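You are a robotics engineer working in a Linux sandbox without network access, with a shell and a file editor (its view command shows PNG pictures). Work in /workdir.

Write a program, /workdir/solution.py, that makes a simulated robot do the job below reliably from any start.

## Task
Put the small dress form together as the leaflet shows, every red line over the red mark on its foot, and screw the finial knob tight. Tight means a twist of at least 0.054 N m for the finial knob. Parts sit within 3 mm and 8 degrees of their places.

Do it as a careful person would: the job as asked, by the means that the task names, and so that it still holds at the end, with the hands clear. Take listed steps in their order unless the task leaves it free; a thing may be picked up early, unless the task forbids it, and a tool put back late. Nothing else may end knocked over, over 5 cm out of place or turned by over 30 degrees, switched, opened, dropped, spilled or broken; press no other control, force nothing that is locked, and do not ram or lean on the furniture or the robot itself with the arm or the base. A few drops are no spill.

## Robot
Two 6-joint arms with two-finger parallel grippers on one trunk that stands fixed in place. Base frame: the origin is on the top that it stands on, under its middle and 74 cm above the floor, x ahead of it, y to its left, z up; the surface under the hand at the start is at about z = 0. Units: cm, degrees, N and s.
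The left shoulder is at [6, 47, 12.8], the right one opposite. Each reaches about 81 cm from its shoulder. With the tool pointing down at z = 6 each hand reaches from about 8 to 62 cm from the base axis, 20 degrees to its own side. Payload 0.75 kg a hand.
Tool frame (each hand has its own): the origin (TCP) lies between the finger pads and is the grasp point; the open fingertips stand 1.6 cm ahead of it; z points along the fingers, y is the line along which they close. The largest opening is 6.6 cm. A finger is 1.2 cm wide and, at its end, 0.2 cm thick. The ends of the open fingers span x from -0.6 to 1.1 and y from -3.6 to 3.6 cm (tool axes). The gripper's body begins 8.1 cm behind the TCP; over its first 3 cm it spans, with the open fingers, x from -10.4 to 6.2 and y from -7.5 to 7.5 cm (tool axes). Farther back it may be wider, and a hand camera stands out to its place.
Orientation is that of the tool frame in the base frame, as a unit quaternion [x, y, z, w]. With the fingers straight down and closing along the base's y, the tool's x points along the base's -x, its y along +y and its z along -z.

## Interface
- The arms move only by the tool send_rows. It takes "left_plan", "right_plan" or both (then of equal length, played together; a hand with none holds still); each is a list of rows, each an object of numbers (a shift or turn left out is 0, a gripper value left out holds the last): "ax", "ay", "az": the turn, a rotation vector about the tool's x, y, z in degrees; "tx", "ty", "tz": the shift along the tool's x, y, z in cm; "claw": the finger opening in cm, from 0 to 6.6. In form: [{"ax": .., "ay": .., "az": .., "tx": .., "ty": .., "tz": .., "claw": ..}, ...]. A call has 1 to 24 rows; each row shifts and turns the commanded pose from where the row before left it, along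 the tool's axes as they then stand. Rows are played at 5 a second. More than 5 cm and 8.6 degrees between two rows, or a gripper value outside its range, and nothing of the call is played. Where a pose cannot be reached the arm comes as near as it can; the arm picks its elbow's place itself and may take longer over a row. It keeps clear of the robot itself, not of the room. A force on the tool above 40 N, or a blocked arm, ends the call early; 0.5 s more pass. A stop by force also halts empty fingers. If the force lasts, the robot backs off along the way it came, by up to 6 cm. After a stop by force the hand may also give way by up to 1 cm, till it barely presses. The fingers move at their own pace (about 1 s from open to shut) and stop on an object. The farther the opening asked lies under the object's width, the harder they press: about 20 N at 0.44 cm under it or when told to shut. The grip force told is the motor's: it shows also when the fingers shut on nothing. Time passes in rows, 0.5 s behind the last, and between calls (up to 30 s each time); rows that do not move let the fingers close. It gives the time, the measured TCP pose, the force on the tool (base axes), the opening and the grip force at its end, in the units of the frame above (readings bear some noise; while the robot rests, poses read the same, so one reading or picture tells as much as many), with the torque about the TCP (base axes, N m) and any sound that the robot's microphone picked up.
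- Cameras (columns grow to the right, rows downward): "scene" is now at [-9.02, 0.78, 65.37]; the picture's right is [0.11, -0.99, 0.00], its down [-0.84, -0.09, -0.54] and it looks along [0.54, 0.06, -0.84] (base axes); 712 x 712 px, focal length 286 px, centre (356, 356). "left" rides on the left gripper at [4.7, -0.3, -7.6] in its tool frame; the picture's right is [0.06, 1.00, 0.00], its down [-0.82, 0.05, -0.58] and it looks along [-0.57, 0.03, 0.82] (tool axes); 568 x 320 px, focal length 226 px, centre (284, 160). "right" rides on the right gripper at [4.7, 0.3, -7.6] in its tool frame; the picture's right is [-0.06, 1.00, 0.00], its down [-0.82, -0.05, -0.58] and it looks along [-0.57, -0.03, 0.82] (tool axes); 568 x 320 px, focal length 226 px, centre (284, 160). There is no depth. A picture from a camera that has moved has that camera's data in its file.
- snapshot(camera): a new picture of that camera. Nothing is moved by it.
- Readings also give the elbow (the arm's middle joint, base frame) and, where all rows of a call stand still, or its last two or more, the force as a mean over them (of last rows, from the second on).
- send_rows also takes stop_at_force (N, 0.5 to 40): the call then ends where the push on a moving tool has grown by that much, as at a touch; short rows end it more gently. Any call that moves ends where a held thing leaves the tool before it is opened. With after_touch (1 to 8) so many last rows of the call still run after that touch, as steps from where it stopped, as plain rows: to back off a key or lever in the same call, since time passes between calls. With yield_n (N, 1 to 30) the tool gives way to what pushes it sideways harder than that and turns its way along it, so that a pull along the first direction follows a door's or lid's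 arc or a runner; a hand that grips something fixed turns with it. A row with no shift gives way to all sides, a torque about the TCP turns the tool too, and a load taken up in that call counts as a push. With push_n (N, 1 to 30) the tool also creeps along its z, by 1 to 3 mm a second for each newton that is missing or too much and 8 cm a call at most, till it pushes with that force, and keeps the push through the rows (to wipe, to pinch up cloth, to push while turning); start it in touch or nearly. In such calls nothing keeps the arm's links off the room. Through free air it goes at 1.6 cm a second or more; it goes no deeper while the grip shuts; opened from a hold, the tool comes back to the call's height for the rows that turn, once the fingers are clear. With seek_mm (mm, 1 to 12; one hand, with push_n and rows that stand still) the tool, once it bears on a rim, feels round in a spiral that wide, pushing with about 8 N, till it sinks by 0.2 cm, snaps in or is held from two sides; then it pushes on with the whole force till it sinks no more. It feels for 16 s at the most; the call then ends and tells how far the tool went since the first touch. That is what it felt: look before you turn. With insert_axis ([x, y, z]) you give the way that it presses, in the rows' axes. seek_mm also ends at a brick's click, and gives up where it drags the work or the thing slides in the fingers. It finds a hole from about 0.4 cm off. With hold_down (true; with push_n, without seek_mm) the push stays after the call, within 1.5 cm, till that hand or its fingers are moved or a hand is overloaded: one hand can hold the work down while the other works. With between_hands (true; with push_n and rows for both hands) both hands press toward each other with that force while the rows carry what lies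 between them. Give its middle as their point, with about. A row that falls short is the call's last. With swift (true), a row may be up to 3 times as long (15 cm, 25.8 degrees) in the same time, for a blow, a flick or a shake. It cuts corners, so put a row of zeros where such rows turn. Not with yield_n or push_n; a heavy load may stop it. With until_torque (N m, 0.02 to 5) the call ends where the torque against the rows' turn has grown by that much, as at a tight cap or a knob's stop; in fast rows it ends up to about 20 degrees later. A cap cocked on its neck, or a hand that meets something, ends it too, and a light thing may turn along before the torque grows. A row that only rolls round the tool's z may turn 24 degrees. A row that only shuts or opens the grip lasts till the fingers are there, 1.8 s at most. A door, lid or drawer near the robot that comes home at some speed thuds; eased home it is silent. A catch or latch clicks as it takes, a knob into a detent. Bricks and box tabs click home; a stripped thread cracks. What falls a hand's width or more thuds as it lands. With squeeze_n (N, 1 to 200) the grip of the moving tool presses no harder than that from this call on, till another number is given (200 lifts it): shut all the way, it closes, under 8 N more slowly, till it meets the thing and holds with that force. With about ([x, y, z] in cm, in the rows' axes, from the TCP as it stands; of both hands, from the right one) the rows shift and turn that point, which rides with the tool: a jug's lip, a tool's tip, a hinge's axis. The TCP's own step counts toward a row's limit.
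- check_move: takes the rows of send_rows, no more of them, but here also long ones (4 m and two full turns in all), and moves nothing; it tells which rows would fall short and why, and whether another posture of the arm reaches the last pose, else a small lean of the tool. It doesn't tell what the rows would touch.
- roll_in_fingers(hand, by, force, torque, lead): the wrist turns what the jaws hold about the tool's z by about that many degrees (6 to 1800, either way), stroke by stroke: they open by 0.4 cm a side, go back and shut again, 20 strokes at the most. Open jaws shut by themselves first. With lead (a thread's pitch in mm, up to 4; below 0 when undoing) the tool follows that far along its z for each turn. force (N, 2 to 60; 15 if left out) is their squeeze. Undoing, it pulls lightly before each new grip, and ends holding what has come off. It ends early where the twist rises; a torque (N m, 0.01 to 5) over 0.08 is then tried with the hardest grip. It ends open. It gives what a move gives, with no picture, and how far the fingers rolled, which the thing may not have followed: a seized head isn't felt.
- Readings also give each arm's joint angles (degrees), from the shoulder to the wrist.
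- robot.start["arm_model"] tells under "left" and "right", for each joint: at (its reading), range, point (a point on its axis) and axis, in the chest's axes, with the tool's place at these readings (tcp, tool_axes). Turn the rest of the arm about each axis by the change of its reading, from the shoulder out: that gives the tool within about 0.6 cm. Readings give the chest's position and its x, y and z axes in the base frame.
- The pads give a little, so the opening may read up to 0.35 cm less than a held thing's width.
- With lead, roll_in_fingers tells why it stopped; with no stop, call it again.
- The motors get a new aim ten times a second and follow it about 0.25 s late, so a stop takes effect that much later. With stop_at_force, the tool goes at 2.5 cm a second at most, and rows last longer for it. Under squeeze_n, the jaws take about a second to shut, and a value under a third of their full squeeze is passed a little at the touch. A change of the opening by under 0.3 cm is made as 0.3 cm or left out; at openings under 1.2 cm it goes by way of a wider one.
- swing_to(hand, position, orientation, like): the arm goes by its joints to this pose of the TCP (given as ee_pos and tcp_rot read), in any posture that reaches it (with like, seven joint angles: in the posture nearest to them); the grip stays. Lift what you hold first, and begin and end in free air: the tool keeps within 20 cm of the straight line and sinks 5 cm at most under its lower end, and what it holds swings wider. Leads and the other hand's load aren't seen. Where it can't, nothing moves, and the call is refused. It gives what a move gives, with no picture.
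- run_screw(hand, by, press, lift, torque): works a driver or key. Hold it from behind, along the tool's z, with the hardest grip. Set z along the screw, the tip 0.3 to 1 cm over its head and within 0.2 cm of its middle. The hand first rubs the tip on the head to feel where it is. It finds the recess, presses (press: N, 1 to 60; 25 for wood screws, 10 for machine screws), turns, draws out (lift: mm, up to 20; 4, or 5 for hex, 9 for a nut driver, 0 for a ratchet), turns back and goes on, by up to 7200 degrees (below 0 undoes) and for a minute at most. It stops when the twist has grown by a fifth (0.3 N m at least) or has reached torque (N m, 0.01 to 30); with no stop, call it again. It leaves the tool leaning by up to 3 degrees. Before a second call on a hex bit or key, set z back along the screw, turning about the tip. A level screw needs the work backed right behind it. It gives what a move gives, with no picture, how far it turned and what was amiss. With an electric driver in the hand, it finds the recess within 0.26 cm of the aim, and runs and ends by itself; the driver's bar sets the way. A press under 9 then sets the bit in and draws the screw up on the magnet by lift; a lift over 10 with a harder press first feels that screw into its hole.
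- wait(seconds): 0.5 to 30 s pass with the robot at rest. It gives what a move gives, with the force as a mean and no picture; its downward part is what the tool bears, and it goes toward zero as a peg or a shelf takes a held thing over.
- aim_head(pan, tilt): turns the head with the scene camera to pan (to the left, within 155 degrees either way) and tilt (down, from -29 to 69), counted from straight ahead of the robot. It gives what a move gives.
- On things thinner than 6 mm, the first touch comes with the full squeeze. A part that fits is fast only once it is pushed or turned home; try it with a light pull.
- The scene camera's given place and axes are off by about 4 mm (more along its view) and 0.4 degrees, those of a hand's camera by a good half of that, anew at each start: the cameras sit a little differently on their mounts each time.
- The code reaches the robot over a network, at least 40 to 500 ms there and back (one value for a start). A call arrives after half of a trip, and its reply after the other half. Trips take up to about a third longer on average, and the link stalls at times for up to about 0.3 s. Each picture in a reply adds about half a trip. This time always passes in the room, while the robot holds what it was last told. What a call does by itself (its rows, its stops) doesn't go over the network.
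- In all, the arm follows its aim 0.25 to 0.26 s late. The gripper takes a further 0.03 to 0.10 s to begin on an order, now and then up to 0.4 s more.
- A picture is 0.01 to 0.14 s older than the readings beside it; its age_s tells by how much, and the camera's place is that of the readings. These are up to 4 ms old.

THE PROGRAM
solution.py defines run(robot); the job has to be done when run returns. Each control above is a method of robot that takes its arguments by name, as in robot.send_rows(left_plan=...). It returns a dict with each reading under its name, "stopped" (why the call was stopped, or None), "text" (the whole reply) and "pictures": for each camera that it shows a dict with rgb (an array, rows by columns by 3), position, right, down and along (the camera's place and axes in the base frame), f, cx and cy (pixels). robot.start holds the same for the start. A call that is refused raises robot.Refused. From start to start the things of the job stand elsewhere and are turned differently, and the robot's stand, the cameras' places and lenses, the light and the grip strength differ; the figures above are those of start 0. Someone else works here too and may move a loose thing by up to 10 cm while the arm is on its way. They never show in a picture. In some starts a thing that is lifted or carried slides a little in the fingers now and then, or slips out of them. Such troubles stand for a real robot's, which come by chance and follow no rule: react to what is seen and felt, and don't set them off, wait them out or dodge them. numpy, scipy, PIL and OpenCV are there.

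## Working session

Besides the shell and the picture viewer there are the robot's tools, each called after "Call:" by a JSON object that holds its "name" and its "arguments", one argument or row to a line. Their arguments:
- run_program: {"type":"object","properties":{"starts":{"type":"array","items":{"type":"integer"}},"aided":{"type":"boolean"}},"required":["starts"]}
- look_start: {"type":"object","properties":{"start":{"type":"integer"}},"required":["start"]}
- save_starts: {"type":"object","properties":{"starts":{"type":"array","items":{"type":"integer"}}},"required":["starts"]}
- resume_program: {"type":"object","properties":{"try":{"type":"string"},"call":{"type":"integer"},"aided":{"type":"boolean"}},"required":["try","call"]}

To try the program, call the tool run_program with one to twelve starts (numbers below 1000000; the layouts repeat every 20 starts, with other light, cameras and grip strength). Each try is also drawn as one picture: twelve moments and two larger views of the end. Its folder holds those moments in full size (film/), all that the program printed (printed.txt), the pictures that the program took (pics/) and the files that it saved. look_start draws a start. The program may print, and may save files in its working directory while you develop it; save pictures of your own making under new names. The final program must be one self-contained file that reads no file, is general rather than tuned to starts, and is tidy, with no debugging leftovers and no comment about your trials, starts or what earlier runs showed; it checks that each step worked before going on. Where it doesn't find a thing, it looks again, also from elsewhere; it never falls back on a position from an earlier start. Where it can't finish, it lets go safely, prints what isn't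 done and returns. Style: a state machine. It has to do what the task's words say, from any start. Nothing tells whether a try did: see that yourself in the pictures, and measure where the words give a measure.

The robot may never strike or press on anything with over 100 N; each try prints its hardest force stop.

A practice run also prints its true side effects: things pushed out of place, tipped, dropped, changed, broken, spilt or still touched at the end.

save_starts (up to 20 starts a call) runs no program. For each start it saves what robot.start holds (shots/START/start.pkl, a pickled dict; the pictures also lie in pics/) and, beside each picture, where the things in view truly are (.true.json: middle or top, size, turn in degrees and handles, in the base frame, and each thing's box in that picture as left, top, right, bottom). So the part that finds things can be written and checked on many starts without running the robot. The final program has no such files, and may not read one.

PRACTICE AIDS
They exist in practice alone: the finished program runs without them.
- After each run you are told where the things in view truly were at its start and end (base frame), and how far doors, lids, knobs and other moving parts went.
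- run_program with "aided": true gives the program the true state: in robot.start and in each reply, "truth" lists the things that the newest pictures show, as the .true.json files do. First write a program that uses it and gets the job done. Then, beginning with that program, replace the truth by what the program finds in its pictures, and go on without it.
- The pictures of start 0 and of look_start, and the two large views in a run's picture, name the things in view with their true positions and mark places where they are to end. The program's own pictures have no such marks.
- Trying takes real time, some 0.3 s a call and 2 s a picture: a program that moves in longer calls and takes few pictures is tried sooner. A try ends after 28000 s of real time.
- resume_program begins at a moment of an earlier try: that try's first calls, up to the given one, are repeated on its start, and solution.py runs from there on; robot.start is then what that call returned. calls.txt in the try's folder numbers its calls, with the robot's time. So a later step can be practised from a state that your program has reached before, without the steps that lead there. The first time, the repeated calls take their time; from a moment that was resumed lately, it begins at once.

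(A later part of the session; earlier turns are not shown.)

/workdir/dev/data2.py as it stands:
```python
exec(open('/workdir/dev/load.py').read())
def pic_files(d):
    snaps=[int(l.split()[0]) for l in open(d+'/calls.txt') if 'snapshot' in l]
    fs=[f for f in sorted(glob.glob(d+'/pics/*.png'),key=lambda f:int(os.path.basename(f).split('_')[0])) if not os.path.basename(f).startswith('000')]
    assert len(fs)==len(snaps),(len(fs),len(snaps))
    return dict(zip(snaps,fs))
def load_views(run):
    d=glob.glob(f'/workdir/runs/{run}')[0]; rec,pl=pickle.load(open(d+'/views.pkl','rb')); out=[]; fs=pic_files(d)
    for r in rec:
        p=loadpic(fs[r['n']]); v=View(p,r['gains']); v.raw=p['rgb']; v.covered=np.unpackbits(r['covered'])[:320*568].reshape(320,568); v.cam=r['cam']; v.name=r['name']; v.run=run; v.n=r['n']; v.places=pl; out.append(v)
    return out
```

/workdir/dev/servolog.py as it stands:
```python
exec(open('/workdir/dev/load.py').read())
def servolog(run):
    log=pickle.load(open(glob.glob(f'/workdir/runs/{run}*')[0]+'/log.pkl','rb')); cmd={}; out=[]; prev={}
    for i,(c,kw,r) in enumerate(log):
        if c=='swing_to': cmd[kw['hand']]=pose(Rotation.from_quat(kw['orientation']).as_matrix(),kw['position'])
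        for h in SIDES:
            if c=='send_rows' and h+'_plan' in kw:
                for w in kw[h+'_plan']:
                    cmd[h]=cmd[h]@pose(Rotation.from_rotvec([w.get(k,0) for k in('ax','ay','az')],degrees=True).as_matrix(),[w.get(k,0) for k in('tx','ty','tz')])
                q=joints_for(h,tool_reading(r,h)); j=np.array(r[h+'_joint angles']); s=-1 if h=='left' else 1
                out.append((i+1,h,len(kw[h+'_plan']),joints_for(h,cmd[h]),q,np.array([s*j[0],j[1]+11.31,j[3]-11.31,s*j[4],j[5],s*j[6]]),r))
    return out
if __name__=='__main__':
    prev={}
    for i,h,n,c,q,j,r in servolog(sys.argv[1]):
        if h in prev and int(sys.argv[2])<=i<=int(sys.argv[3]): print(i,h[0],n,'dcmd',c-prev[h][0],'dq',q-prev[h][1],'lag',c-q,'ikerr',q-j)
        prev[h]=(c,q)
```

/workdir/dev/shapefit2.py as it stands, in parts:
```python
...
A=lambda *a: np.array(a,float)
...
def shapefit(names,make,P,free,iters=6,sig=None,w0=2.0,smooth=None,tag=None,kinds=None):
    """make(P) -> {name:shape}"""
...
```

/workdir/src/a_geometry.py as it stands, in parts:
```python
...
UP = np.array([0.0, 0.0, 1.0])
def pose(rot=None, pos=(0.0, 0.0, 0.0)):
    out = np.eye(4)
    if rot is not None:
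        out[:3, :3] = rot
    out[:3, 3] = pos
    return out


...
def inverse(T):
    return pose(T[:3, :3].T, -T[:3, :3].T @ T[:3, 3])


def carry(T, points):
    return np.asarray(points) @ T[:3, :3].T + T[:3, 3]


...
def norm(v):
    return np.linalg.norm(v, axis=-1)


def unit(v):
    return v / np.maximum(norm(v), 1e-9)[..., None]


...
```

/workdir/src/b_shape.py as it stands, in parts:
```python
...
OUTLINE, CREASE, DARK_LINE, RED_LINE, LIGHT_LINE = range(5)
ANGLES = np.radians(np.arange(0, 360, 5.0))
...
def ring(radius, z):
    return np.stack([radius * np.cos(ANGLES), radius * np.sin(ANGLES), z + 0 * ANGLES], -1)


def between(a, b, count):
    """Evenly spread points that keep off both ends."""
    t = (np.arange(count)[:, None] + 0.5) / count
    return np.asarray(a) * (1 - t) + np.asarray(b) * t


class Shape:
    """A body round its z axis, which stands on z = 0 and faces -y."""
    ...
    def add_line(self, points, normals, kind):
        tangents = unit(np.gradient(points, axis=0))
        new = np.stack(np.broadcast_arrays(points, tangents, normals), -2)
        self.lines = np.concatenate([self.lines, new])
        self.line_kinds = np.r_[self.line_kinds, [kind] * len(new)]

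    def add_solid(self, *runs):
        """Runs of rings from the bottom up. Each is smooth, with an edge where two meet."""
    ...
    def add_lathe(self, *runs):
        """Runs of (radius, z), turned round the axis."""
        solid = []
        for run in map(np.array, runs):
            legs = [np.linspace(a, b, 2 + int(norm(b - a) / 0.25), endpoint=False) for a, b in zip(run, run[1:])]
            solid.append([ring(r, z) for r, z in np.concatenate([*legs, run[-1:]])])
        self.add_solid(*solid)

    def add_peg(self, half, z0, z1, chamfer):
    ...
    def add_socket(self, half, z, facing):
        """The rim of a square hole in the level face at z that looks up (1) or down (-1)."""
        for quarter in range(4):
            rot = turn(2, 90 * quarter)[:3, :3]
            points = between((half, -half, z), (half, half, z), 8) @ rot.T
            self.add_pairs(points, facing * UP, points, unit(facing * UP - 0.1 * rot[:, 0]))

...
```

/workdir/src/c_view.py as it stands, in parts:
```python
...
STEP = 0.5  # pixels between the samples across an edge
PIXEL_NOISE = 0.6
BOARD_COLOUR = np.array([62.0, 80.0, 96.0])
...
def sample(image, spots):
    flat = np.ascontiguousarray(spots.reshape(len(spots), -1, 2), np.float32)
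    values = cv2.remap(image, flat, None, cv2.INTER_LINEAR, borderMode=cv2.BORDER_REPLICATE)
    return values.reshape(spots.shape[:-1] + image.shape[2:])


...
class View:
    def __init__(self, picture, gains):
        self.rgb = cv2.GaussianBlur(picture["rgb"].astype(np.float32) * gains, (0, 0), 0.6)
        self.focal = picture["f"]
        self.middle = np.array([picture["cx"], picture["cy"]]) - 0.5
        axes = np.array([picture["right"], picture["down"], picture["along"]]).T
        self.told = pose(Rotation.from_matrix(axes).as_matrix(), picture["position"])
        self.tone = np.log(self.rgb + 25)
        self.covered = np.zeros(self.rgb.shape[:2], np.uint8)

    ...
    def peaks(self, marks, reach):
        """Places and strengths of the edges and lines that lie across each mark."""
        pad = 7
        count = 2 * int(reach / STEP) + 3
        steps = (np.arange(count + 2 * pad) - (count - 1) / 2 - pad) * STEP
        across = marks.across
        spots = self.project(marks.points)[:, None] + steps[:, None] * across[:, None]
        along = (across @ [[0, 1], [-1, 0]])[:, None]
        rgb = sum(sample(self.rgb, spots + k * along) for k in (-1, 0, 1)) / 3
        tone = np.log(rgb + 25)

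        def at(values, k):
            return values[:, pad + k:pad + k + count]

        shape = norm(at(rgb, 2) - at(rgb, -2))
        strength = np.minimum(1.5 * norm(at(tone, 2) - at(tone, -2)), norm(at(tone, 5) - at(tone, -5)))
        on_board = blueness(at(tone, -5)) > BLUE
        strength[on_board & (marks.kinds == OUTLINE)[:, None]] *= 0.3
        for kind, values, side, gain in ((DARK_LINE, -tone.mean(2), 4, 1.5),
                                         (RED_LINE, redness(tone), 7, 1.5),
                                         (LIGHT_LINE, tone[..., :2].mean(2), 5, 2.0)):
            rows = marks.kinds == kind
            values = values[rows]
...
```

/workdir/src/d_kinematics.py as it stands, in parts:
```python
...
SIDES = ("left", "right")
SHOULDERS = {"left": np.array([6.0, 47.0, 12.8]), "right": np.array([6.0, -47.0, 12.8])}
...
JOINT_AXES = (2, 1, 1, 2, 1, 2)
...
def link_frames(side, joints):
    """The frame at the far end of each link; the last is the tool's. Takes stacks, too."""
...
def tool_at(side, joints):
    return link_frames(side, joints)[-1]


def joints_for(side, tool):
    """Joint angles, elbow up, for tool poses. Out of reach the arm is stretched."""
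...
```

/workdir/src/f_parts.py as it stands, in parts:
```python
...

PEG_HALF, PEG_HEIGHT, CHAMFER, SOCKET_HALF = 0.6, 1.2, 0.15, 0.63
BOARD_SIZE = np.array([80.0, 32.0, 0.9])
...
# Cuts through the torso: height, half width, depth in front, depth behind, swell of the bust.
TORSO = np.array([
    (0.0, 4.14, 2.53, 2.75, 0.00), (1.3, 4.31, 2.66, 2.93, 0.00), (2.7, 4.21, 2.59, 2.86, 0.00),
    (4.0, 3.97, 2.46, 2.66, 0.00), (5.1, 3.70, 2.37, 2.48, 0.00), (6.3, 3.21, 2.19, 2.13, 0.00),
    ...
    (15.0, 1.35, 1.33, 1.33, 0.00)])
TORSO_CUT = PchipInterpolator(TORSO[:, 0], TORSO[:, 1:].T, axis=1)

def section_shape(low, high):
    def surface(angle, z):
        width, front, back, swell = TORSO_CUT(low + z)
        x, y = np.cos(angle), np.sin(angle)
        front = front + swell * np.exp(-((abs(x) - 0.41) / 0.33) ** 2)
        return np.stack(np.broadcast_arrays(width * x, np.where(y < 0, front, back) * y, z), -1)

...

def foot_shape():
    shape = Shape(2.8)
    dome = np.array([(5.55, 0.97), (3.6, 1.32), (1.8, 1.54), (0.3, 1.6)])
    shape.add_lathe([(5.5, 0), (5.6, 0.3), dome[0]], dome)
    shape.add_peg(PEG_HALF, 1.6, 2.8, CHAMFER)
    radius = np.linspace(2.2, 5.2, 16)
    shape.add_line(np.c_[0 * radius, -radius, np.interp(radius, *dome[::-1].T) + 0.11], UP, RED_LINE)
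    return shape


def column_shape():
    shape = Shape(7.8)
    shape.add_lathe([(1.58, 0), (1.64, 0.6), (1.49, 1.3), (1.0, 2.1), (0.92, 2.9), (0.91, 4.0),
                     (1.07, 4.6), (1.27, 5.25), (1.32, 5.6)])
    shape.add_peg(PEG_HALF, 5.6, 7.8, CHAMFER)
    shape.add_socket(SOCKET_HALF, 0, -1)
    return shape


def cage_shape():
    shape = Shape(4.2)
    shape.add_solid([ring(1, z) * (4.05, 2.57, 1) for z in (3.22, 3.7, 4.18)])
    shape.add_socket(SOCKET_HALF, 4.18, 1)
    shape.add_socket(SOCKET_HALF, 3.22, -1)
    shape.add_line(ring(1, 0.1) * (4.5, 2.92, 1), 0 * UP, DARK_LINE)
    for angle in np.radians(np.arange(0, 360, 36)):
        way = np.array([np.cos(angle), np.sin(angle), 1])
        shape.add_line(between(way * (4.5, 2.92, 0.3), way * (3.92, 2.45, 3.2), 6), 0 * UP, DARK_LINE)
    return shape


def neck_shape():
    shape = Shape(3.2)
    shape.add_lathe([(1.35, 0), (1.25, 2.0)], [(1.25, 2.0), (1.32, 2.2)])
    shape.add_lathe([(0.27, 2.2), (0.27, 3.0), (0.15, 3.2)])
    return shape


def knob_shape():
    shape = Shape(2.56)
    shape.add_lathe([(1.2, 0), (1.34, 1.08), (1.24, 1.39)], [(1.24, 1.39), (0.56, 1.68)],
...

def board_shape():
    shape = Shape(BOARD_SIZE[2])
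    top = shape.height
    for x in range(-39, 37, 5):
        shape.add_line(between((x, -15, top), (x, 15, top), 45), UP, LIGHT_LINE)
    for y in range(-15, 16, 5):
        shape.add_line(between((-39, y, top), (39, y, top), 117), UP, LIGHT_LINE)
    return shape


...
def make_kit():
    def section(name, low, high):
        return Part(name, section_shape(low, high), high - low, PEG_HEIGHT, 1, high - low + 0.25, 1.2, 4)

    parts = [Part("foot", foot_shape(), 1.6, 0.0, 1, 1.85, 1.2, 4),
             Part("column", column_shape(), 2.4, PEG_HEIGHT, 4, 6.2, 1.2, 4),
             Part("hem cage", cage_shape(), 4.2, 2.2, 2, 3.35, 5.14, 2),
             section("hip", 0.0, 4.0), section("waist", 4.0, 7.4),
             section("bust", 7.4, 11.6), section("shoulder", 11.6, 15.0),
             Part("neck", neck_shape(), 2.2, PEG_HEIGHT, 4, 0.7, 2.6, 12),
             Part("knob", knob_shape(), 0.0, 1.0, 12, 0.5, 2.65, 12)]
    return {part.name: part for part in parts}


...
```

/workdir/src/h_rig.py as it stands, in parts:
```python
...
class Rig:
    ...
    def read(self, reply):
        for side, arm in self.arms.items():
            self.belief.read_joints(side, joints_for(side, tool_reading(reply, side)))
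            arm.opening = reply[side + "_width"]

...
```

View /workdir/pics/a.png

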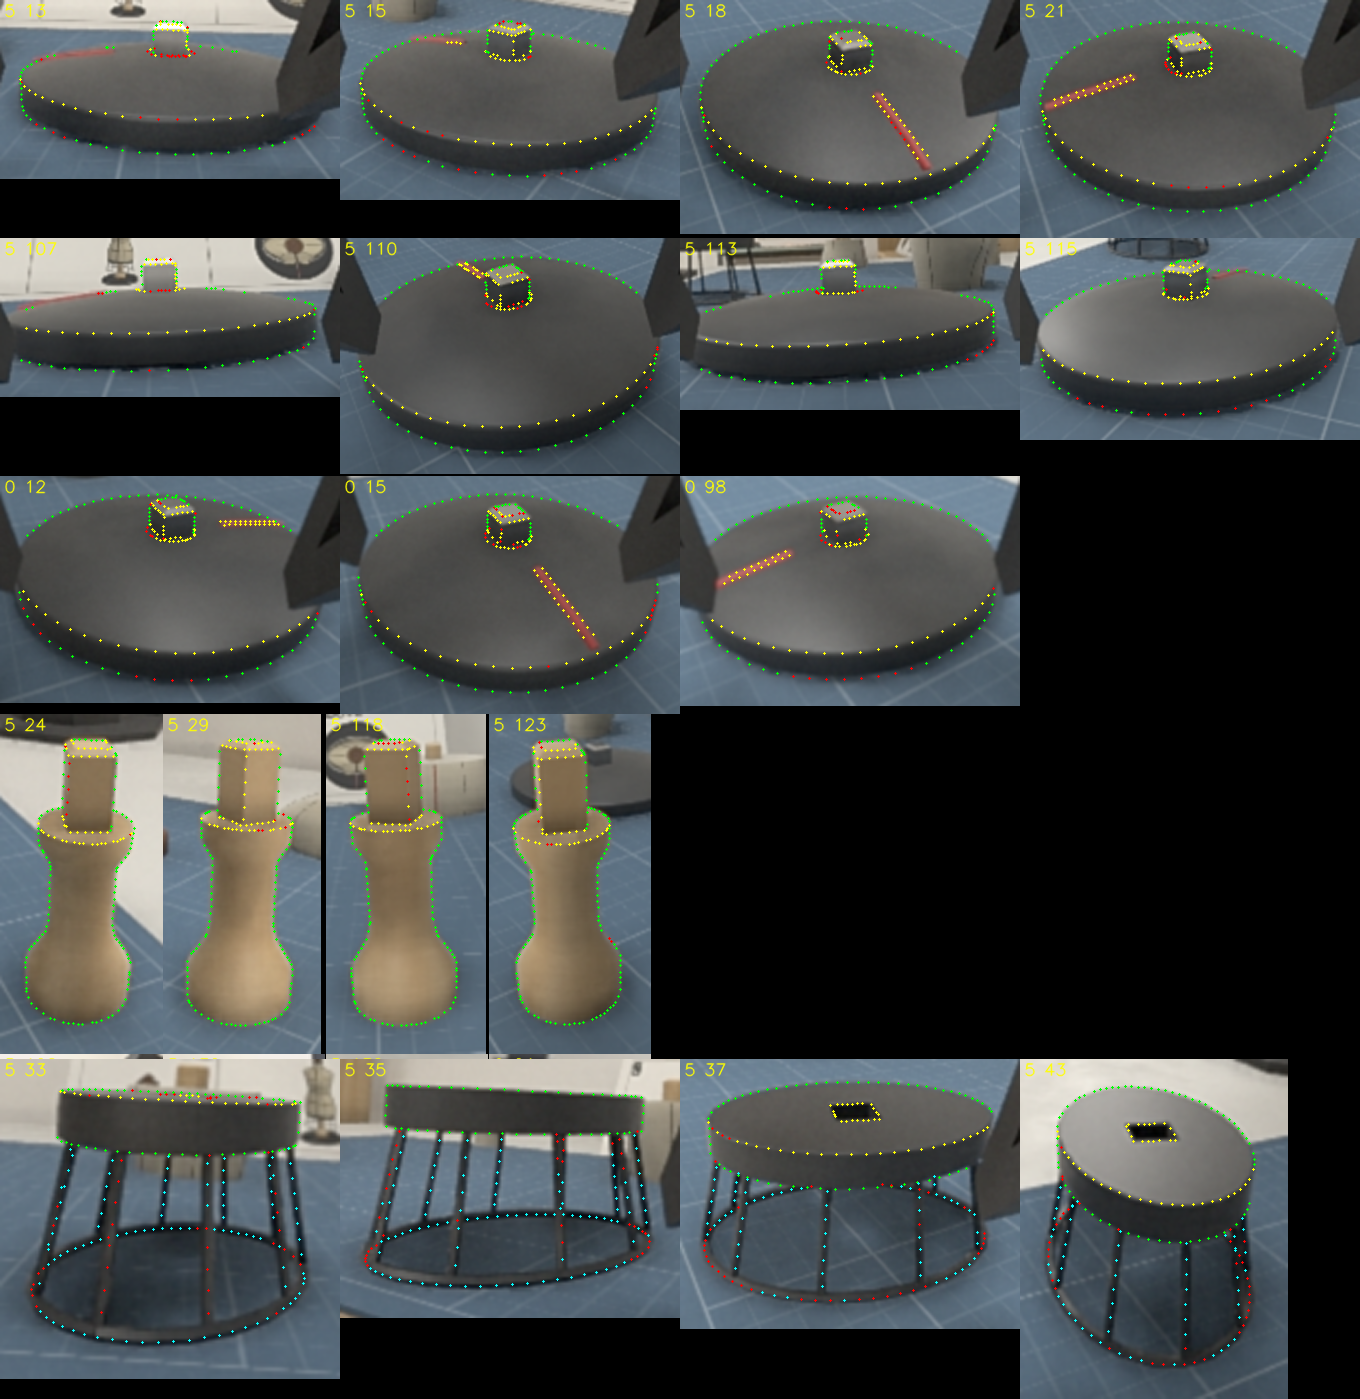

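```bash
cd /workdir; sed -i 's/shape = norm(at(rgb, 2) - at(rgb, -2))/shape = norm(at(rgb, 2) ** GAMMA - at(rgb, -2) ** GAMMA)/; s/^PIXEL_NOISE = 0.6/PIXEL_NOISE = 0.6\nGAMMA = float(__import__("os").environ.get("G",1))/' src/c_view.py
python - <<'P'
s=open('/workdir/src/c_view.py').read()
s=s.replace('''self.rgb = cv2.GaussianBlur(picture["rgb"].astype(np.float32) * gains, (0, 0), 0.6)''','''self.rgb = cv2.GaussianBlur((picture["rgb"].astype(np.float32) * gains) ** GAMMA, (0, 0), 0.6) ** (1 / GAMMA)''')
s=s.replace("rgb = sum(sample(self.rgb, spots + k * along) for k in (-1, 0, 1)) / 3","rgb = (sum(sample(self.rgb ** GAMMA, spots + k * along) for k in (-1, 0, 1)) / 3) ** (1 / GAMMA)")
open('/workdir/src/c_view.py','w').write(s)
P
export OMP_NUM_THREADS=1; (G=1.6 python /tmp/g1.py column cage neck> /tmp/o1.txt 2>&1 &  G=2.2 python /tmp/g1.py column cage neck > /tmp/o2.txt 2>&1; wait); cat /tmp/o1.txt /tmp/o2.txt | grep -v "^[0-4] rms"
```

```text
24 views
5 rms 0.309 support 0.863 cor [0.15 0.06 0.06 0.17 0.13 0.4 ]
6 rms 0.285 support 0.84 cor [0.15 0.06 0.06 0.15 0.13 0.39]
{'r': [1.59, 1.61, 1.07, 0.94, 0.94, 1.28, 1.3], 'z': [0.0, 0.99, 1.85, 2.46, 4.37, 4.99, 5.6], 'half': 0.6, 'top': 7.8, 'ch': 0.15} poses [-0.03  0.01  0.06  0.06  0.    0.14]
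16 views
5 rms 0.332 support 0.698 cor [0.1  0.04 0.05 0.33 0.25 0.25]
{'a': 4.05, 'b': 2.57, 'z0': 3.23, 'h': 4.18, 'half': 0.63, 'ah': 4.41, 'bh': 2.9, 'zh': 0.08, 'ab': 4.38, 'bb': 2.88, 'ar': 3.81, 'br': 2.34} poses [-0.03 -0.01 -0.05 -0.03 -0.   -0.06]
14 views
5 rms 0.291 support 0.782 cor [0.05 0.06 0.03 0.1  0.04 0.14]
{'r0': 1.34, 'r1': 1.22, 'z1': 2.0, 'r2': 1.3, 'h': 2.2, 'rs': 0.28, 'top': 3.2} poses [ 0.    0.01 -1.04 -0.02  0.04 -1.86]
24 views
5 rms 0.301 support 0.867 cor [0.15 0.06 0.07 0.17 0.12 0.36]
6 rms 0.277 support 0.845 cor [0.14 0.05 0.06 0.15 0.12 0.36]
{'r': [1.59, 1.61, 1.08, 0.95, 0.95, 1.29, 1.3], 'z': [0.0, 1.0, 1.85, 2.46, 4.37, 5.0, 5.6], 'half': 0.6, 'top': 7.8, 'ch': 0.15} poses [-0.02  0.01 -0.08  0.06  0.    0.12]
16 views
5 rms 0.331 support 0.7 cor [0.1  0.04 0.05 0.35 0.24 0.25]
{'a': 4.05, 'b': 2.58, 'z0': 3.22, 'h': 4.18, 'half': 0.64, 'ah': 4.41, 'bh': 2.9, 'zh': 0.08, 'ab': 4.38, 'bb': 2.88, 'ar': 3.81, 'br': 2.34} poses [-0.03 -0.01 -0.06 -0.03 -0.   -0.06]
14 views
5 rms 0.293 support 0.776 cor [0.05 0.06 0.02 0.08 0.03 0.12]
{'r0': 1.34, 'r1': 1.22, 'z1': 2.0, 'r2': 1.3, 'h': 2.21, 'rs': 0.28, 'top': 3.21} poses [ 0.    0.01 -1.03 -0.02  0.04 -1.06]
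```

```bash
cd /workdir; python - <<'P'
s=open('/workdir/src/c_view.py').read()
s=s.replace('''\nGAMMA = float(__import__("os").environ.get("G",1))''','')
s=s.replace('''        self.rgb = cv2.GaussianBlur((picture["rgb"].astype(np.float32) * gains) ** GAMMA, (0, 0), 0.6) ** (1 / GAMMA)''','''        self.light = cv2.GaussianBlur((picture["rgb"].astype(np.float32) * gains) ** 2, (0, 0), 0.6)
        self.rgb = np.sqrt(self.light)''')
s=s.replace("rgb = (sum(sample(self.rgb ** GAMMA, spots + k * along) for k in (-1, 0, 1)) / 3) ** (1 / GAMMA)\n        tone = np.log(rgb + 25)","light = sum(sample(self.light, spots + k * along) for k in (-1, 0, 1)) / 3\n        tone = np.log(np.sqrt(light) + 25)")
s=s.replace("shape = norm(at(rgb, 2) ** GAMMA - at(rgb, -2) ** GAMMA)","shape = norm(at(light, 2) - at(light, -2))")
open('/workdir/src/c_view.py','w').write(s)
P
cat > /tmp/g2.py <<'P'
exec(open('/workdir/dev/shapefit2.py').read())
Z=A(0,.7,1.4,2.1,3,4,4.8,5.6,6.5,7.4,8.2,9,9.7,10.3,10.9,11.6,12.1,12.6,13.1,13.5,13.9,14.3,14.7,15)
c=TORSO_CUT(Z)
P0=dict(a=c[0],bf=c[1],bb=c[2],sw=c[3],b0=.41,bs=.33,e=0.,ef=0.,l1=30.,l2=30.,l3=0.)
SEC={'hip':(0,4),'waist':(4,7.4),'bust':(7.4,11.6),'shoulder':(11.6,15)}
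def torso(P):
    cut=PchipInterpolator(Z,np.array([P['a'],P['bf'],P['bb'],P['sw']]),axis=1); out={}
    for name,(low,high) in SEC.items():
        def surface(angle,z):
            width,front,back,swell=cut(low+z); x,y=np.cos(angle),np.sin(angle)
            front=front+swell*np.exp(-((abs(x)-P['b0'])/P['bs'])**2)
            k=1+np.where(y<0,P['ef'],P['e'])*4*(x*y)**2
            return np.stack(np.broadcast_arrays(width*x*k,np.where(y<0,front,back)*y*k,z),-1)
        h=high-low; s=Shape(h+1.2); s.add_solid(surface(ANGLES,np.linspace(0,h,25)[:,None])); s.add_peg(.6,h,h+1.2,.15)
        z=np.linspace(.2,h-.2,16)
        for d in (-90,-90-P['l1'],-90+P['l1'],P['l3'],90-P['l2'],90+P['l2'],180-P['l3']):
            an=np.radians(d); p=surface(an,z); nn=unit(np.cross(surface(an+.01,z)-p,surface(an,z+.01)-p)); s.add_line(p+.02*nn,nn,RED_LINE if d==-90 else DARK_LINE)
        out[name]=s
    return out
def smooth(P,free,N):
    D=[]; n=len(Z)
    for b in range(4):
        for i in range(1,n-1):
            r=np.zeros(N); h0,h1=Z[i]-Z[i-1],Z[i+1]-Z[i]; w=(1/.25 if Z[i]<12.4 else 1/.8)
            r[b*n+i-1]=w/h0; r[b*n+i+1]=w/h1; r[b*n+i]=-w/h0-w/h1; D.append(r)
    return np.array(D)
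if sys.argv[1]=='torso':
    Q=shapefit(list(SEC),torso,P0,['a','bf','bb','sw','b0','bs','e','ef','l1','l2','l3'],sig=dict(a=.15,bf=.15,bb=.15,sw=np.where((Z>8)&(Z<13.2),.2,1e-4),b0=.1,bs=.1,e=.03,ef=.03,l1=3,l2=3,l3=3),smooth=smooth,iters=5,w0=1.6,tag='torso')
else:
    def foot(P):
        s=Shape(2.9); p=np.c_[P['r'],P['z']]; s.add_lathe(p[:4],p[3:]); s.add_peg(.6,1.6,2.8,.15)
        s.pairs=s.pairs[s.pairs[:,0,2]>.15]
        r=np.linspace(P['m0'],P['m1'],12); z=P['ma']+(r-2.2)*P['mb']
        for sx in (1,-1): s.add_line(np.c_[0*r+sx*P['mw'],-r,z],UP,CREASE)
        return {'foot':s}
    shapefit(['foot'],foot,dict(r=A(5.55,5.58,5.58,5.5,4.6,3.6,2.6,1.8,.9),z=A(0,.3,.7,.97,1.13,1.34,1.5,1.56,1.6),m0=2.3,m1=5.1,ma=1.62,mb=-.14,mw=.16),['r','z','ma','mb','mw'],sig=dict(r=A(.1,.1,.1,.2,*[1e-4]*5),z=A(1e-4,1e-4,1e-4,.1,.1,.1,.1,.1,1e-4),mb=.05,mw=.05),iters=7)
P
export OMP_NUM_THREADS=1; (python /tmp/g2.py torso > /tmp/o1.txt 2>&1 &  python /tmp/g2.py foot > /tmp/o2.txt 2>&1; wait); cat /tmp/o1.txt /tmp/o2.txt
```

```text
50 views
0 rms 0.677 support 0.808 cor [0.09 0.06 0.09 0.22 0.26 0.26]
1 rms 0.43 support 0.834 cor [0.11 0.06 0.08 0.21 0.2  0.22]
2 rms 0.37 support 0.817 cor [0.11 0.06 0.08 0.21 0.18 0.22]
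3 rms 0.326 support 0.795 cor [0.11 0.06 0.08 0.2  0.17 0.21]
4 rms 0.291 support 0.771 cor [0.11 0.05 0.07 0.19 0.16 0.2 ]
{'a': [4.15, 4.27, 4.29, 4.27, 4.17, 3.96, 3.79, 3.46, 3.16, 2.96, 3.09, 3.24, 3.38, 3.47, 3.56, 3.67, 3.89, 4.09, 4.26, 4.26, 3.78, 3.08, 2.24, 1.28], 'bf': [2.54, 2.65, 2.65, 2.63, 2.58, 2.46, 2.42, 2.29, 2.16, 2.06, 2.18, 2.34, 2.53, 2.66, 2.65, 2.49, 2.43, 2.31, 2.11, 1.96, 1.77, 1.59, 1.44, 1.34], 'bb': [2.75, 2.88, 2.9, 2.88, 2.81, 2.65, 2.55, 2.33, 2.11, 1.95, 2.04, 2.11, 2.19, 2.26, 2.34, 2.36, 2.35, 2.27, 2.15, 2.05, 1.88, 1.68, 1.49, 1.32], 'sw': [-0.0, 0.0, 0.0, -0.0, -0.0, 0.0, 0.0, 0.0, -0.0, -0.0, 0.02, 0.16, 0.39, 0.6, 0.64, 0.42, 0.21, 0.04, -0.01, -0.0, 0.0, 0.0, -0.0, -0.0], 'b0': 0.42, 'bs': 0.35, 'e': 0.0, 'ef': -0.0, 'l1': 29.99, 'l2': 29.97, 'l3': -0.02} poses [ 0.01  0.03  0.08 -0.03 -0.02  0.04  0.06  0.04  0.07  0.    0.04 -0.07  0.02 -0.02 -0.   -0.03  0.02  0.06 -0.07  0.04  0.12]
11 views
0 rms 0.807 support 0.855 cor [0.07 0.09 0.07 0.32 0.09 0.46]
1 rms 0.651 support 0.855 cor [0.09 0.11 0.07 0.37 0.11 0.51]
2 rms 0.593 support 0.832 cor [0.09 0.1  0.07 0.4  0.11 0.42]
3 rms 0.544 support 0.803 cor [0.08 0.1  0.07 0.39 0.1  0.38]
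4 rms 0.497 support 0.771 cor [0.08 0.09 0.06 0.35 0.09 0.28]
5 rms 0.446 support 0.737 cor [0.08 0.08 0.06 0.27 0.08 0.25]
6 rms 0.394 support 0.698 cor [0.08 0.07 0.05 0.22 0.06 0.2 ]
{'r': [5.55, 5.57, 5.6, 5.53, 4.6, 3.6, 2.6, 1.8, 0.9], 'z': [0.0, 0.3, 0.7, 0.99, 1.13, 1.36, 1.52, 1.56, 1.6], 'm0': 2.3, 'm1': 5.1, 'ma': 1.63, 'mb': -0.14, 'mw': 0.15} poses [-0.06  0.02  0.17  0.02  0.03  0.71]
```

View /workdir/pics/fit_torso.png

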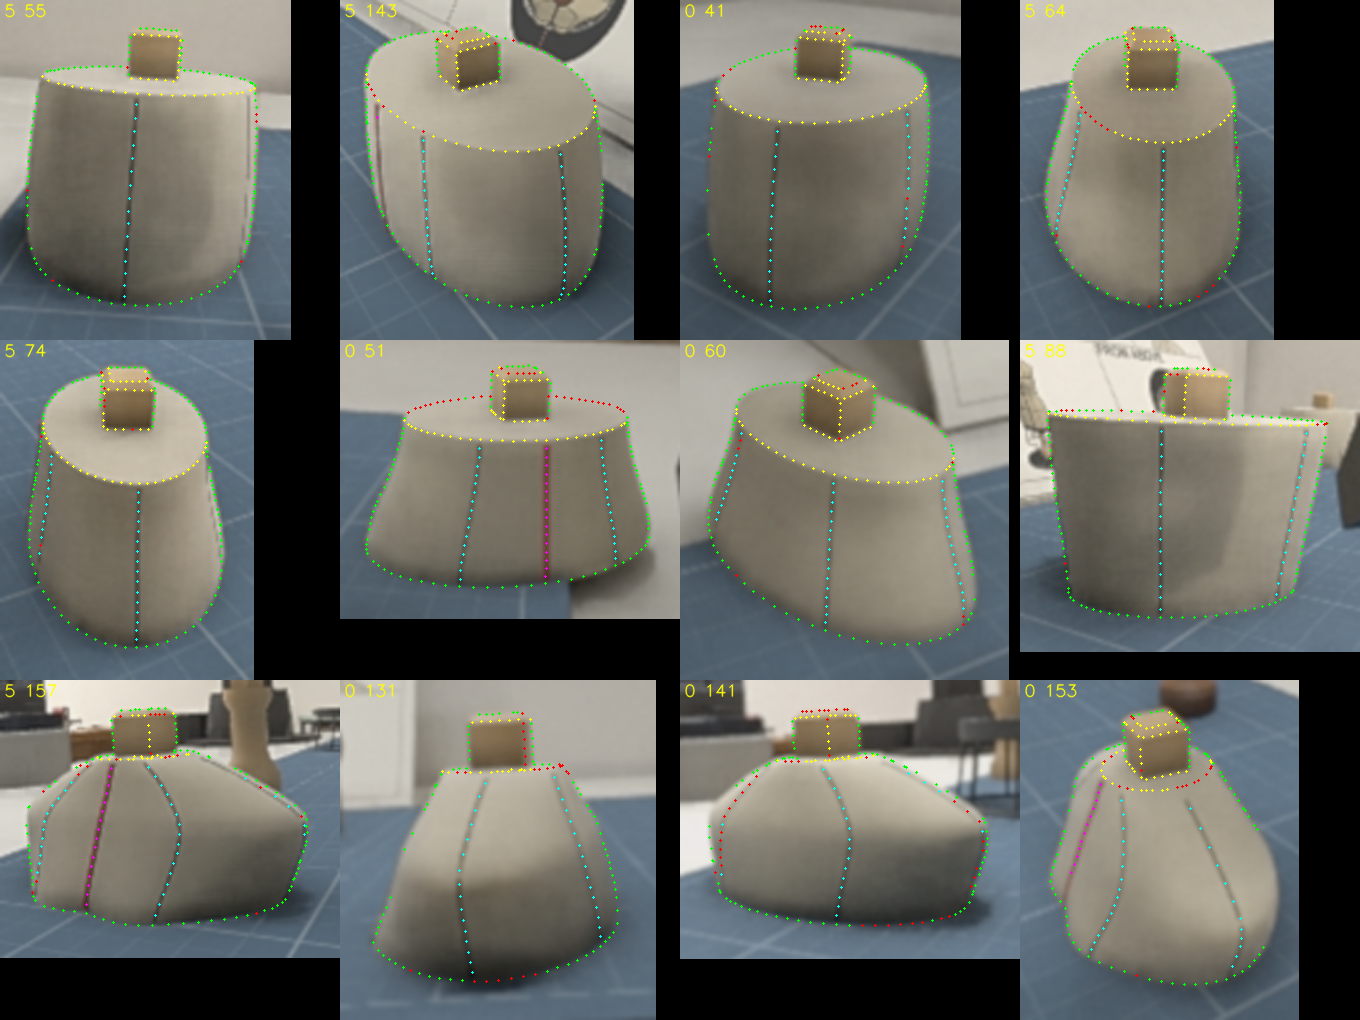

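```bash
cd /workdir; python - <<'P'
import pickle,numpy as np,textwrap
Q=pickle.load(open('dev/Q_torso.pkl','rb'))
Z=[0,.7,1.4,2.1,3,4,4.8,5.6,6.5,7.4,8.2,9,9.7,10.3,10.9,11.6,12.1,12.6,13.1,13.5,13.9,14.3,14.7,15]
rows=[f"({z:.1f}, {a:.2f}, {f:.2f}, {b:.2f}, {abs(max(s,0)):.2f})" for z,a,f,b,s in zip(Z,Q['a'],Q['bf'],Q['bb'],Q['sw'])]
tab='TORSO = np.array([\n'+',\n'.join('    '+', '.join(rows[i:i+3]) for i in range(0,24,3))+'])\n'
s=open('src/f_parts.py').read()
s=s[:s.index('TORSO = np.array')]+tab+s[s.index('TORSO_CUT ='):]
s=s.replace("(abs(x) - 0.41) / 0.33","(abs(x) - 0.42) / 0.35")
new='''def foot_shape():
    shape = Shape(2.8)
    dome = [(5.53, 0.99), (3.6, 1.35), (2.6, 1.51), (0.9, 1.6)]
    shape.add_lathe([(5.56, 0), (5.6, 0.7), dome[0]], dome)
    shape.add_peg(PEG_HALF, 1.6, 2.8, CHAMFER)
    for x in (-0.15, 0.15):
        shape.add_line(between((x, -2.2, 1.63), (x, -5.2, 1.21), 12), UP, CREASE)
    shape.red = between((0, -2.4, 1.6), (0, -5.0, 1.24), 12), UP
    return shape


def column_shape():
    shape = Shape(7.8)
    shape.add_lathe([(1.59, 0), (1.61, 1.0), (1.08, 1.85), (0.95, 2.46), (0.95, 4.37), (1.29, 5.0), (1.3, 5.6)])
    shape.add_peg(PEG_HALF, 5.6, 7.8, CHAMFER)
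    shape.add_socket(SOCKET_HALF, 0, -1)
    return shape


def cage_shape():
    shape = Shape(4.2)
    shape.add_solid([ring(1, z) * (4.05, 2.58, 1) for z in np.linspace(3.21, 4.19, 5)])
    shape.add_socket(SOCKET_HALF, 4.19, 1)
    shape.add_socket(SOCKET_HALF, 3.21, -1)
    shape.add_line(ring(1, 0.08) * (4.41, 2.9, 1), 0 * UP, DARK_LINE)
    for angle in np.radians(np.arange(0, 360, 36)):
        way = np.array([np.cos(angle), np.sin(angle), 1])
        shape.add_line(between(way * (4.38, 2.88, 0.3), way * (3.81, 2.34, 3.2), 6), 0 * UP, DARK_LINE)
    return shape


def neck_shape():
    shape = Shape(3.2)
    shape.add_lathe([(1.34, 0), (1.22, 2.0)], [(1.3, 2.0), (1.3, 2.2)])
    shape.add_lathe([(0.28, 2.2), (0.28, 3.1), (0.18, 3.2)])
    return shape


def knob_shape():
    shape = Shape(2.57)
    shape.add_lathe([(1.19, 0), (1.3, 0.14), (1.32, 1.1), (1.24, 1.38)], [(1.24, 1.38), (0.58, 1.71)],
                    [(0.58, 1.71), (0.66, 1.99), (0.62, 2.13), (0.24, 2.48), (0.02, 2.57)])
    return shape


'''
s=s[:s.index('def foot_shape')]+new+s[s.index('def board_shape'):]
s=s.replace("0.15, 0.63","0.15, 0.64")
open('src/f_parts.py','w').write(s)
P
ls -l --time-style=full-iso runs/009_start0/pics/000_left.png runs/009_start0/log.pkl runs/009_start5/pics/000_left.png runs/009_start5/log.pkl runs/009_start0/ov/0012.jpg runs/009_start5/ov/0013.jpg| cut -c24-
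cat > /tmp/s1.py <<'P'
exec(open('/workdir/dev/servolog.py').read().split("if __name__")[0])
for run in ('009_start0','009_start5'):
  for side in SIDES:
    L=[x for x in servolog(run) if x[1]==side]; rows=[]
    log=pickle.load(open(glob.glob(f'/workdir/runs/{run}*')[0]+'/log.pkl','rb'))
    for (i,h,n,c,q,j,r),(i0,_,_,c0,q0,_,_) in zip(L[1:],L):
        if log[i][0]!='snapshot': continue
        plan=log[i-1][1][h+'_plan']; T=tool_at(h,c)
        for w in plan[::-1][:3]: T=T@inverse(pose(Rotation.from_rotvec([w.get(k,0) for k in('ax','ay','az')],degrees=True).as_matrix(),[w.get(k,0) for k in('tx','ty','tz')]))
        way=c-joints_for(h,T); fr=link_frames(h,q); piv=[SHOULDERS[h]]+[f[:3,3] for f in fr[:-1]]
        ax=[f[:3,a] for f,a in zip(fr,JOINT_AXES)]
        pts=[fr[1][:3,3],fr[2][:3,3],carry(fr[5],(0,0,-11))]
        lev=np.array([[np.cross(p-piv[k],-UP)@ax[k] if k<=(1,2,5)[m] else 0 for m,p in enumerate(pts)] for k in range(6)])
        rows.append((c-q,way,lev))
    lag,way,lev=map(np.array,zip(*rows)); print(run,side,len(lag))
    for k in range(6):
        ok=abs(way[:,k])>.25; w=np.sign(way[ok,k]); tau=(lev[ok,k]@(1,1,1.2))/50
        X=np.c_[np.ones(ok.sum()),tau,w,w*abs(tau)][:,[0,2] if k in(0,5) else [1,2,3] if k<3 else [1,2]]
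        b=np.linalg.lstsq(X,lag[ok,k],rcond=None)[0]; print('  ',k,ok.sum(),b,'res',round(np.std(lag[ok,k]-X@b),3),'tau',tau.min().round(2),tau.max().round(2))
P
python /tmp/s1.py
```

```text
t 619724 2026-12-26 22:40:42.490297717 +0000 runs/009_start0/log.pkl
t  37141 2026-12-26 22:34:08.099790987 +0000 runs/009_start0/ov/0012.jpg
t 234553 1970-01-01 00:00:00.000000000 +0000 runs/009_start0/pics/000_left.png
t 660166 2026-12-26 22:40:41.782325461 +0000 runs/009_start5/log.pkl
t  37459 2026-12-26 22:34:06.818427431 +0000 runs/009_start5/ov/0013.jpg
t 237725 1970-01-01 00:00:00.000000000 +0000 runs/009_start5/pics/000_left.png
009_start0 left 36
   0 23 [-0.2   0.31] res 0.535 tau 0.0 0.0
   1 29 [-0.36  1.41 -0.29] res 0.476 tau 1.16 3.01
   2 28 [-0.13  0.25  0.22] res 0.37 tau 0.78 1.38
   3 32 [-2.54  0.12] res 0.528 tau -0.13 0.14
   4 33 [-0.31  0.28] res 0.256 tau -0.12 0.15
   5 29 [0.12 0.49] res 0.839 tau -0.0 0.0Traceback (most recent call last):
  File "/tmp/s1.py", line 7, in <module>
    if log[i][0]!='snapshot': continue
       ~~~^^^
IndexError: list index out of range
```

```bash
cd /workdir; cat > /tmp/s1.py <<'P'
exec(open('/workdir/dev/servolog.py').read().split("if __name__")[0])
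for run in ('009_start5',):
  for side in SIDES[:1]:
    L=[x for x in servolog(run) if x[1]==side]; rows=[]
    log=pickle.load(open(glob.glob(f'/workdir/runs/{run}*')[0]+'/log.pkl','rb'))
    for (i,h,n,c,q,j,r),(i0,_,_,c0,q0,_,_) in zip(L[1:],L):
        if i>=len(log) or log[i][0]!='snapshot': continue
        plan=log[i-1][1][h+'_plan']; T=tool_at(h,c)
        for w in plan[::-1][:3]: T=T@inverse(pose(Rotation.from_rotvec([w.get(k,0) for k in('ax','ay','az')],degrees=True).as_matrix(),[w.get(k,0) for k in('tx','ty','tz')]))
        print(i,n,np.round(q).astype(int),'way',c-joints_for(h,T),'lag',c-q)
P
python /tmp/s1.py | cut -c1-150
```

```text
12 4 [ -79   37   94   59   57 -116] way [-1.03  0.45  1.2   1.14 -0.73 -2.65] lag [-0.23 -0.26  0.06  0.49 -0.   -0.56]
14 14 [ -77   52   60   40   85 -117] way [ 0.15  1.12 -2.17 -1.2   1.71 -0.27] lag [ 0.09 -0.5  -0.46  0.06 -0.04 -0.47]
17 16 [-34  41  74 -35  68  99] way [ 0.95  0.03  0.43 -0.88 -0.58  3.14] lag [ 0.2  -0.5   0.2  -0.52 -0.35  0.43]
20 10 [-64  21 105  33  32 -59] way [-0.4  -0.1   0.49  1.25 -0.86 -2.81] lag [-0.21 -1.59  0.13  0.37 -0.43 -0.57]
23 6 [-57  46  61 -32  62  75] way [ 0.03  0.58 -0.88 -1.36  0.59  2.79] lag [ 0.04 -0.72 -0.21 -0.44 -0.29  0.5 ]
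25 16 [-61  33  95 -70  23  89] way [-0.17 -0.67  1.67 -1.82 -1.9   0.65] lag [ 0.04 -1.9  -0.05  0.1   0.05 -0.34]
28 6 [-75  30  94  33  18 -44] way [-0.29 -0.05 -0.03  2.13 -0.1  -2.74] lag [-0.09 -1.92 -0.62  0.14 -0.15 -0.25]
30 14 [-82  40  71  31  53 -69] way [-0.47  0.59 -1.38 -0.08  2.12 -1.55] lag [-0.21 -0.4  -0.84  0.02  0.22 -0.17]
32 22 [ -92   21  125   66   62 -141] way [-0.6   1.63  0.75  0.69 -0.68 -2.58] lag [-0.12 -0.14  0.24  0.45 -0.17 -0.29]
34 14 [ -88   36  100   46   81 -141] way [ 1.72  1.08 -0.62 -1.23  0.6  -0.84] lag [-0.01 -0.51 -0.34  0.26  0.27 -0.39]
36 12 [ -73   34   86   23   84 -141] way [ 1.18 -0.15 -1.18 -1.91  0.28  0.05] lag [ 0.14 -1.74 -0.67 -0.15  0.24 -0.  ]
38 14 [ -68   60   53   19  117 -158] way [ 0.31  1.62 -2.02 -0.21  2.04 -1.04] lag [ 0.16 -0.25 -0.89  0.03  0.5  -0.21]
42 6 [-47  48  59  -9 104 163] way [ 0.13 -0.02  0.07 -0.4  -0.23  3.34] lag [ 0.04 -1.96 -0.02 -0.26 -0.04 -0.  ]
44 16 [-28  35  90 -35  82 135] way [ 0.93 -0.66  1.56 -1.28 -1.08 -1.38] lag [ 0.22 -1.79  0.13 -0.48  0.01 -0.32]
46 12 [-28  17 110 -38  60 114] way [-0.   -1.42  1.68 -0.26 -1.85 -1.77] lag [-0.11 -1.5   0.13 -0.31 -0.28 -0.54]
48 16 [-17  15 136 -84  51 142] way [-0.05  0.07  1.45 -2.37 -1.    1.47] lag [ 0.04 -0.42  0.26 -0.03  0.01  0.05]
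51 20 [-71  -7 135  39  33 -72] way [-0.87 -0.04  0.08  1.56 -0.57 -2.83] lag [-0.35 -0.88  0.11  0.48 -0.14 -0.49]
54 14 [-41  72  25 -42  56  64] way [ 0.47  1.21 -1.68 -1.29  0.35  2.13] lag [ 0.2  -1.24  0.52 -0.79 -0.38  0.84]
56 16 [-50  56  57 -20  22  25] way [-0.43 -0.17  0.9   1.28 -1.91 -2.26] lag [-0.1  -2.63  0.42 -0.63 -0.9   0.54]
58 20 [-60  64  32  21  51 -38] way [-0.47  0.55 -1.29  1.37  1.12 -2.09] lag [-0.22 -1.09  0.35  0.67 -0.68 -0.87]
61 8 [ -55    8  143   75   55 -146] way [ 0.4  -0.68  2.14  1.25 -0.49 -2.03] lag [ 0.17 -1.13  0.25  0.25  0.1  -0.23]
63 14 [ -40   11  119   36   62 -121] way [ 1.33  0.39 -1.35 -2.53  0.13  1.26] lag [ 0.03 -0.32 -0.26  0.14  0.12 -0.04]
65 14 [ -43   38   96   36   90 -148] way [-0.19  1.62 -1.41  0.02  1.71 -1.67] lag [-0.29 -0.44 -0.09  0.24  0.03 -0.63]
67 12 [ -32   48   76   24  105 -156] way [ 0.92  0.86 -1.63 -1.05  1.26 -0.67] lag [ 0.27 -0.58 -0.27 -0.1   0.21 -0.09]
71 4 [  5  52  68 -21 110 157] way [ 0.35  0.28 -0.11 -0.54 -0.17  3.4 ] lag [ 0.31 -0.5  -0.15 -0.4   0.    0.39]
73 14 [ 10  27  95 -24  81 139] way [ 0.33 -1.5   1.65 -0.2  -1.81 -1.08] lag [ 0.52 -1.62  0.22 -0.46 -0.02  0.01]
75 22 [  9 -11 140 -41  31  70] way [-0.09 -1.15  1.45 -0.53 -1.6  -2.07] lag [ 0.11 -0.87  0.06 -0.25 -0.29  0.  ]
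78 14 [ -55   22  110   60   39 -102] way [-0.65  1.44 -1.31  1.47 -0.07 -2.27] lag [-0.06 -0.52 -0.33  0.55 -0.15 -0.78]
80 14 [ -63   37   89   53   68 -121] way [ 1.99  1.28 -0.75  0.96 -1.59  0.61] lag [ 0.17 -0.4  -0.44  0.57 -0.23 -0.07]
82 14 [ -55   47   62   29   86 -121] way [ 0.75  0.73 -1.79 -1.35  0.93  0.18] lag [ 0.22 -0.46 -0.67 -0.17  0.38 -0.11]
85 24 [-10  35 100 -68  60 125] way [-1.45  1.36  0.42 -1.52 -1.76  1.27] lag [ 0.07 -0.33 -0.05  0.05  0.1  -0.07]
87 16 [ -19   21  123 -105   34  135] way [-0.96 -0.3   0.24 -1.82 -1.92 -0.35] lag [ 0.03 -1.47  0.11 -0.26  0.1  -0.25]
91 4 [ -33   29  109   72   45 -120] way [-0.25  0.52 -0.04  1.87 -0.   -2.86] lag [-0.04 -0.46 -0.5   0.29 -0.05 -0.08]
93 14 [ -30   37   84   36   65 -108] way [ 0.82  1.03 -1.89 -2.2   0.96  0.64] lag [ 0.35 -0.55 -0.42 -0.22 -0.09  0.41]
96 18 [  1  53  55 -27  90 124] way [ 0.58  0.43 -0.08 -0.83 -0.18  3.3 ] lag [ 0.25 -0.5  -0.31 -0.67  0.07  0.53]
98 12 [  9  46  78 -50  75 121] way [ 0.7  -0.59  1.89 -1.86 -1.25 -0.3 ] lag [ 0.18 -2.03  0.4  -0.58 -0.16  0.22]
100 14 [  8  32 103 -68  48 118] way [ 0.01 -0.84  1.51 -1.17 -1.68 -0.24] lag [ 0.34 -1.69  0.16 -0.28  0.24  0.  ]
102 18 [ -6  22 108 -33  25  51] way [-0.86 -0.29  0.27  1.24 -1.26 -2.71] lag [-0.18 -1.66  0.17  0.12 -0.34 -0.57]
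```

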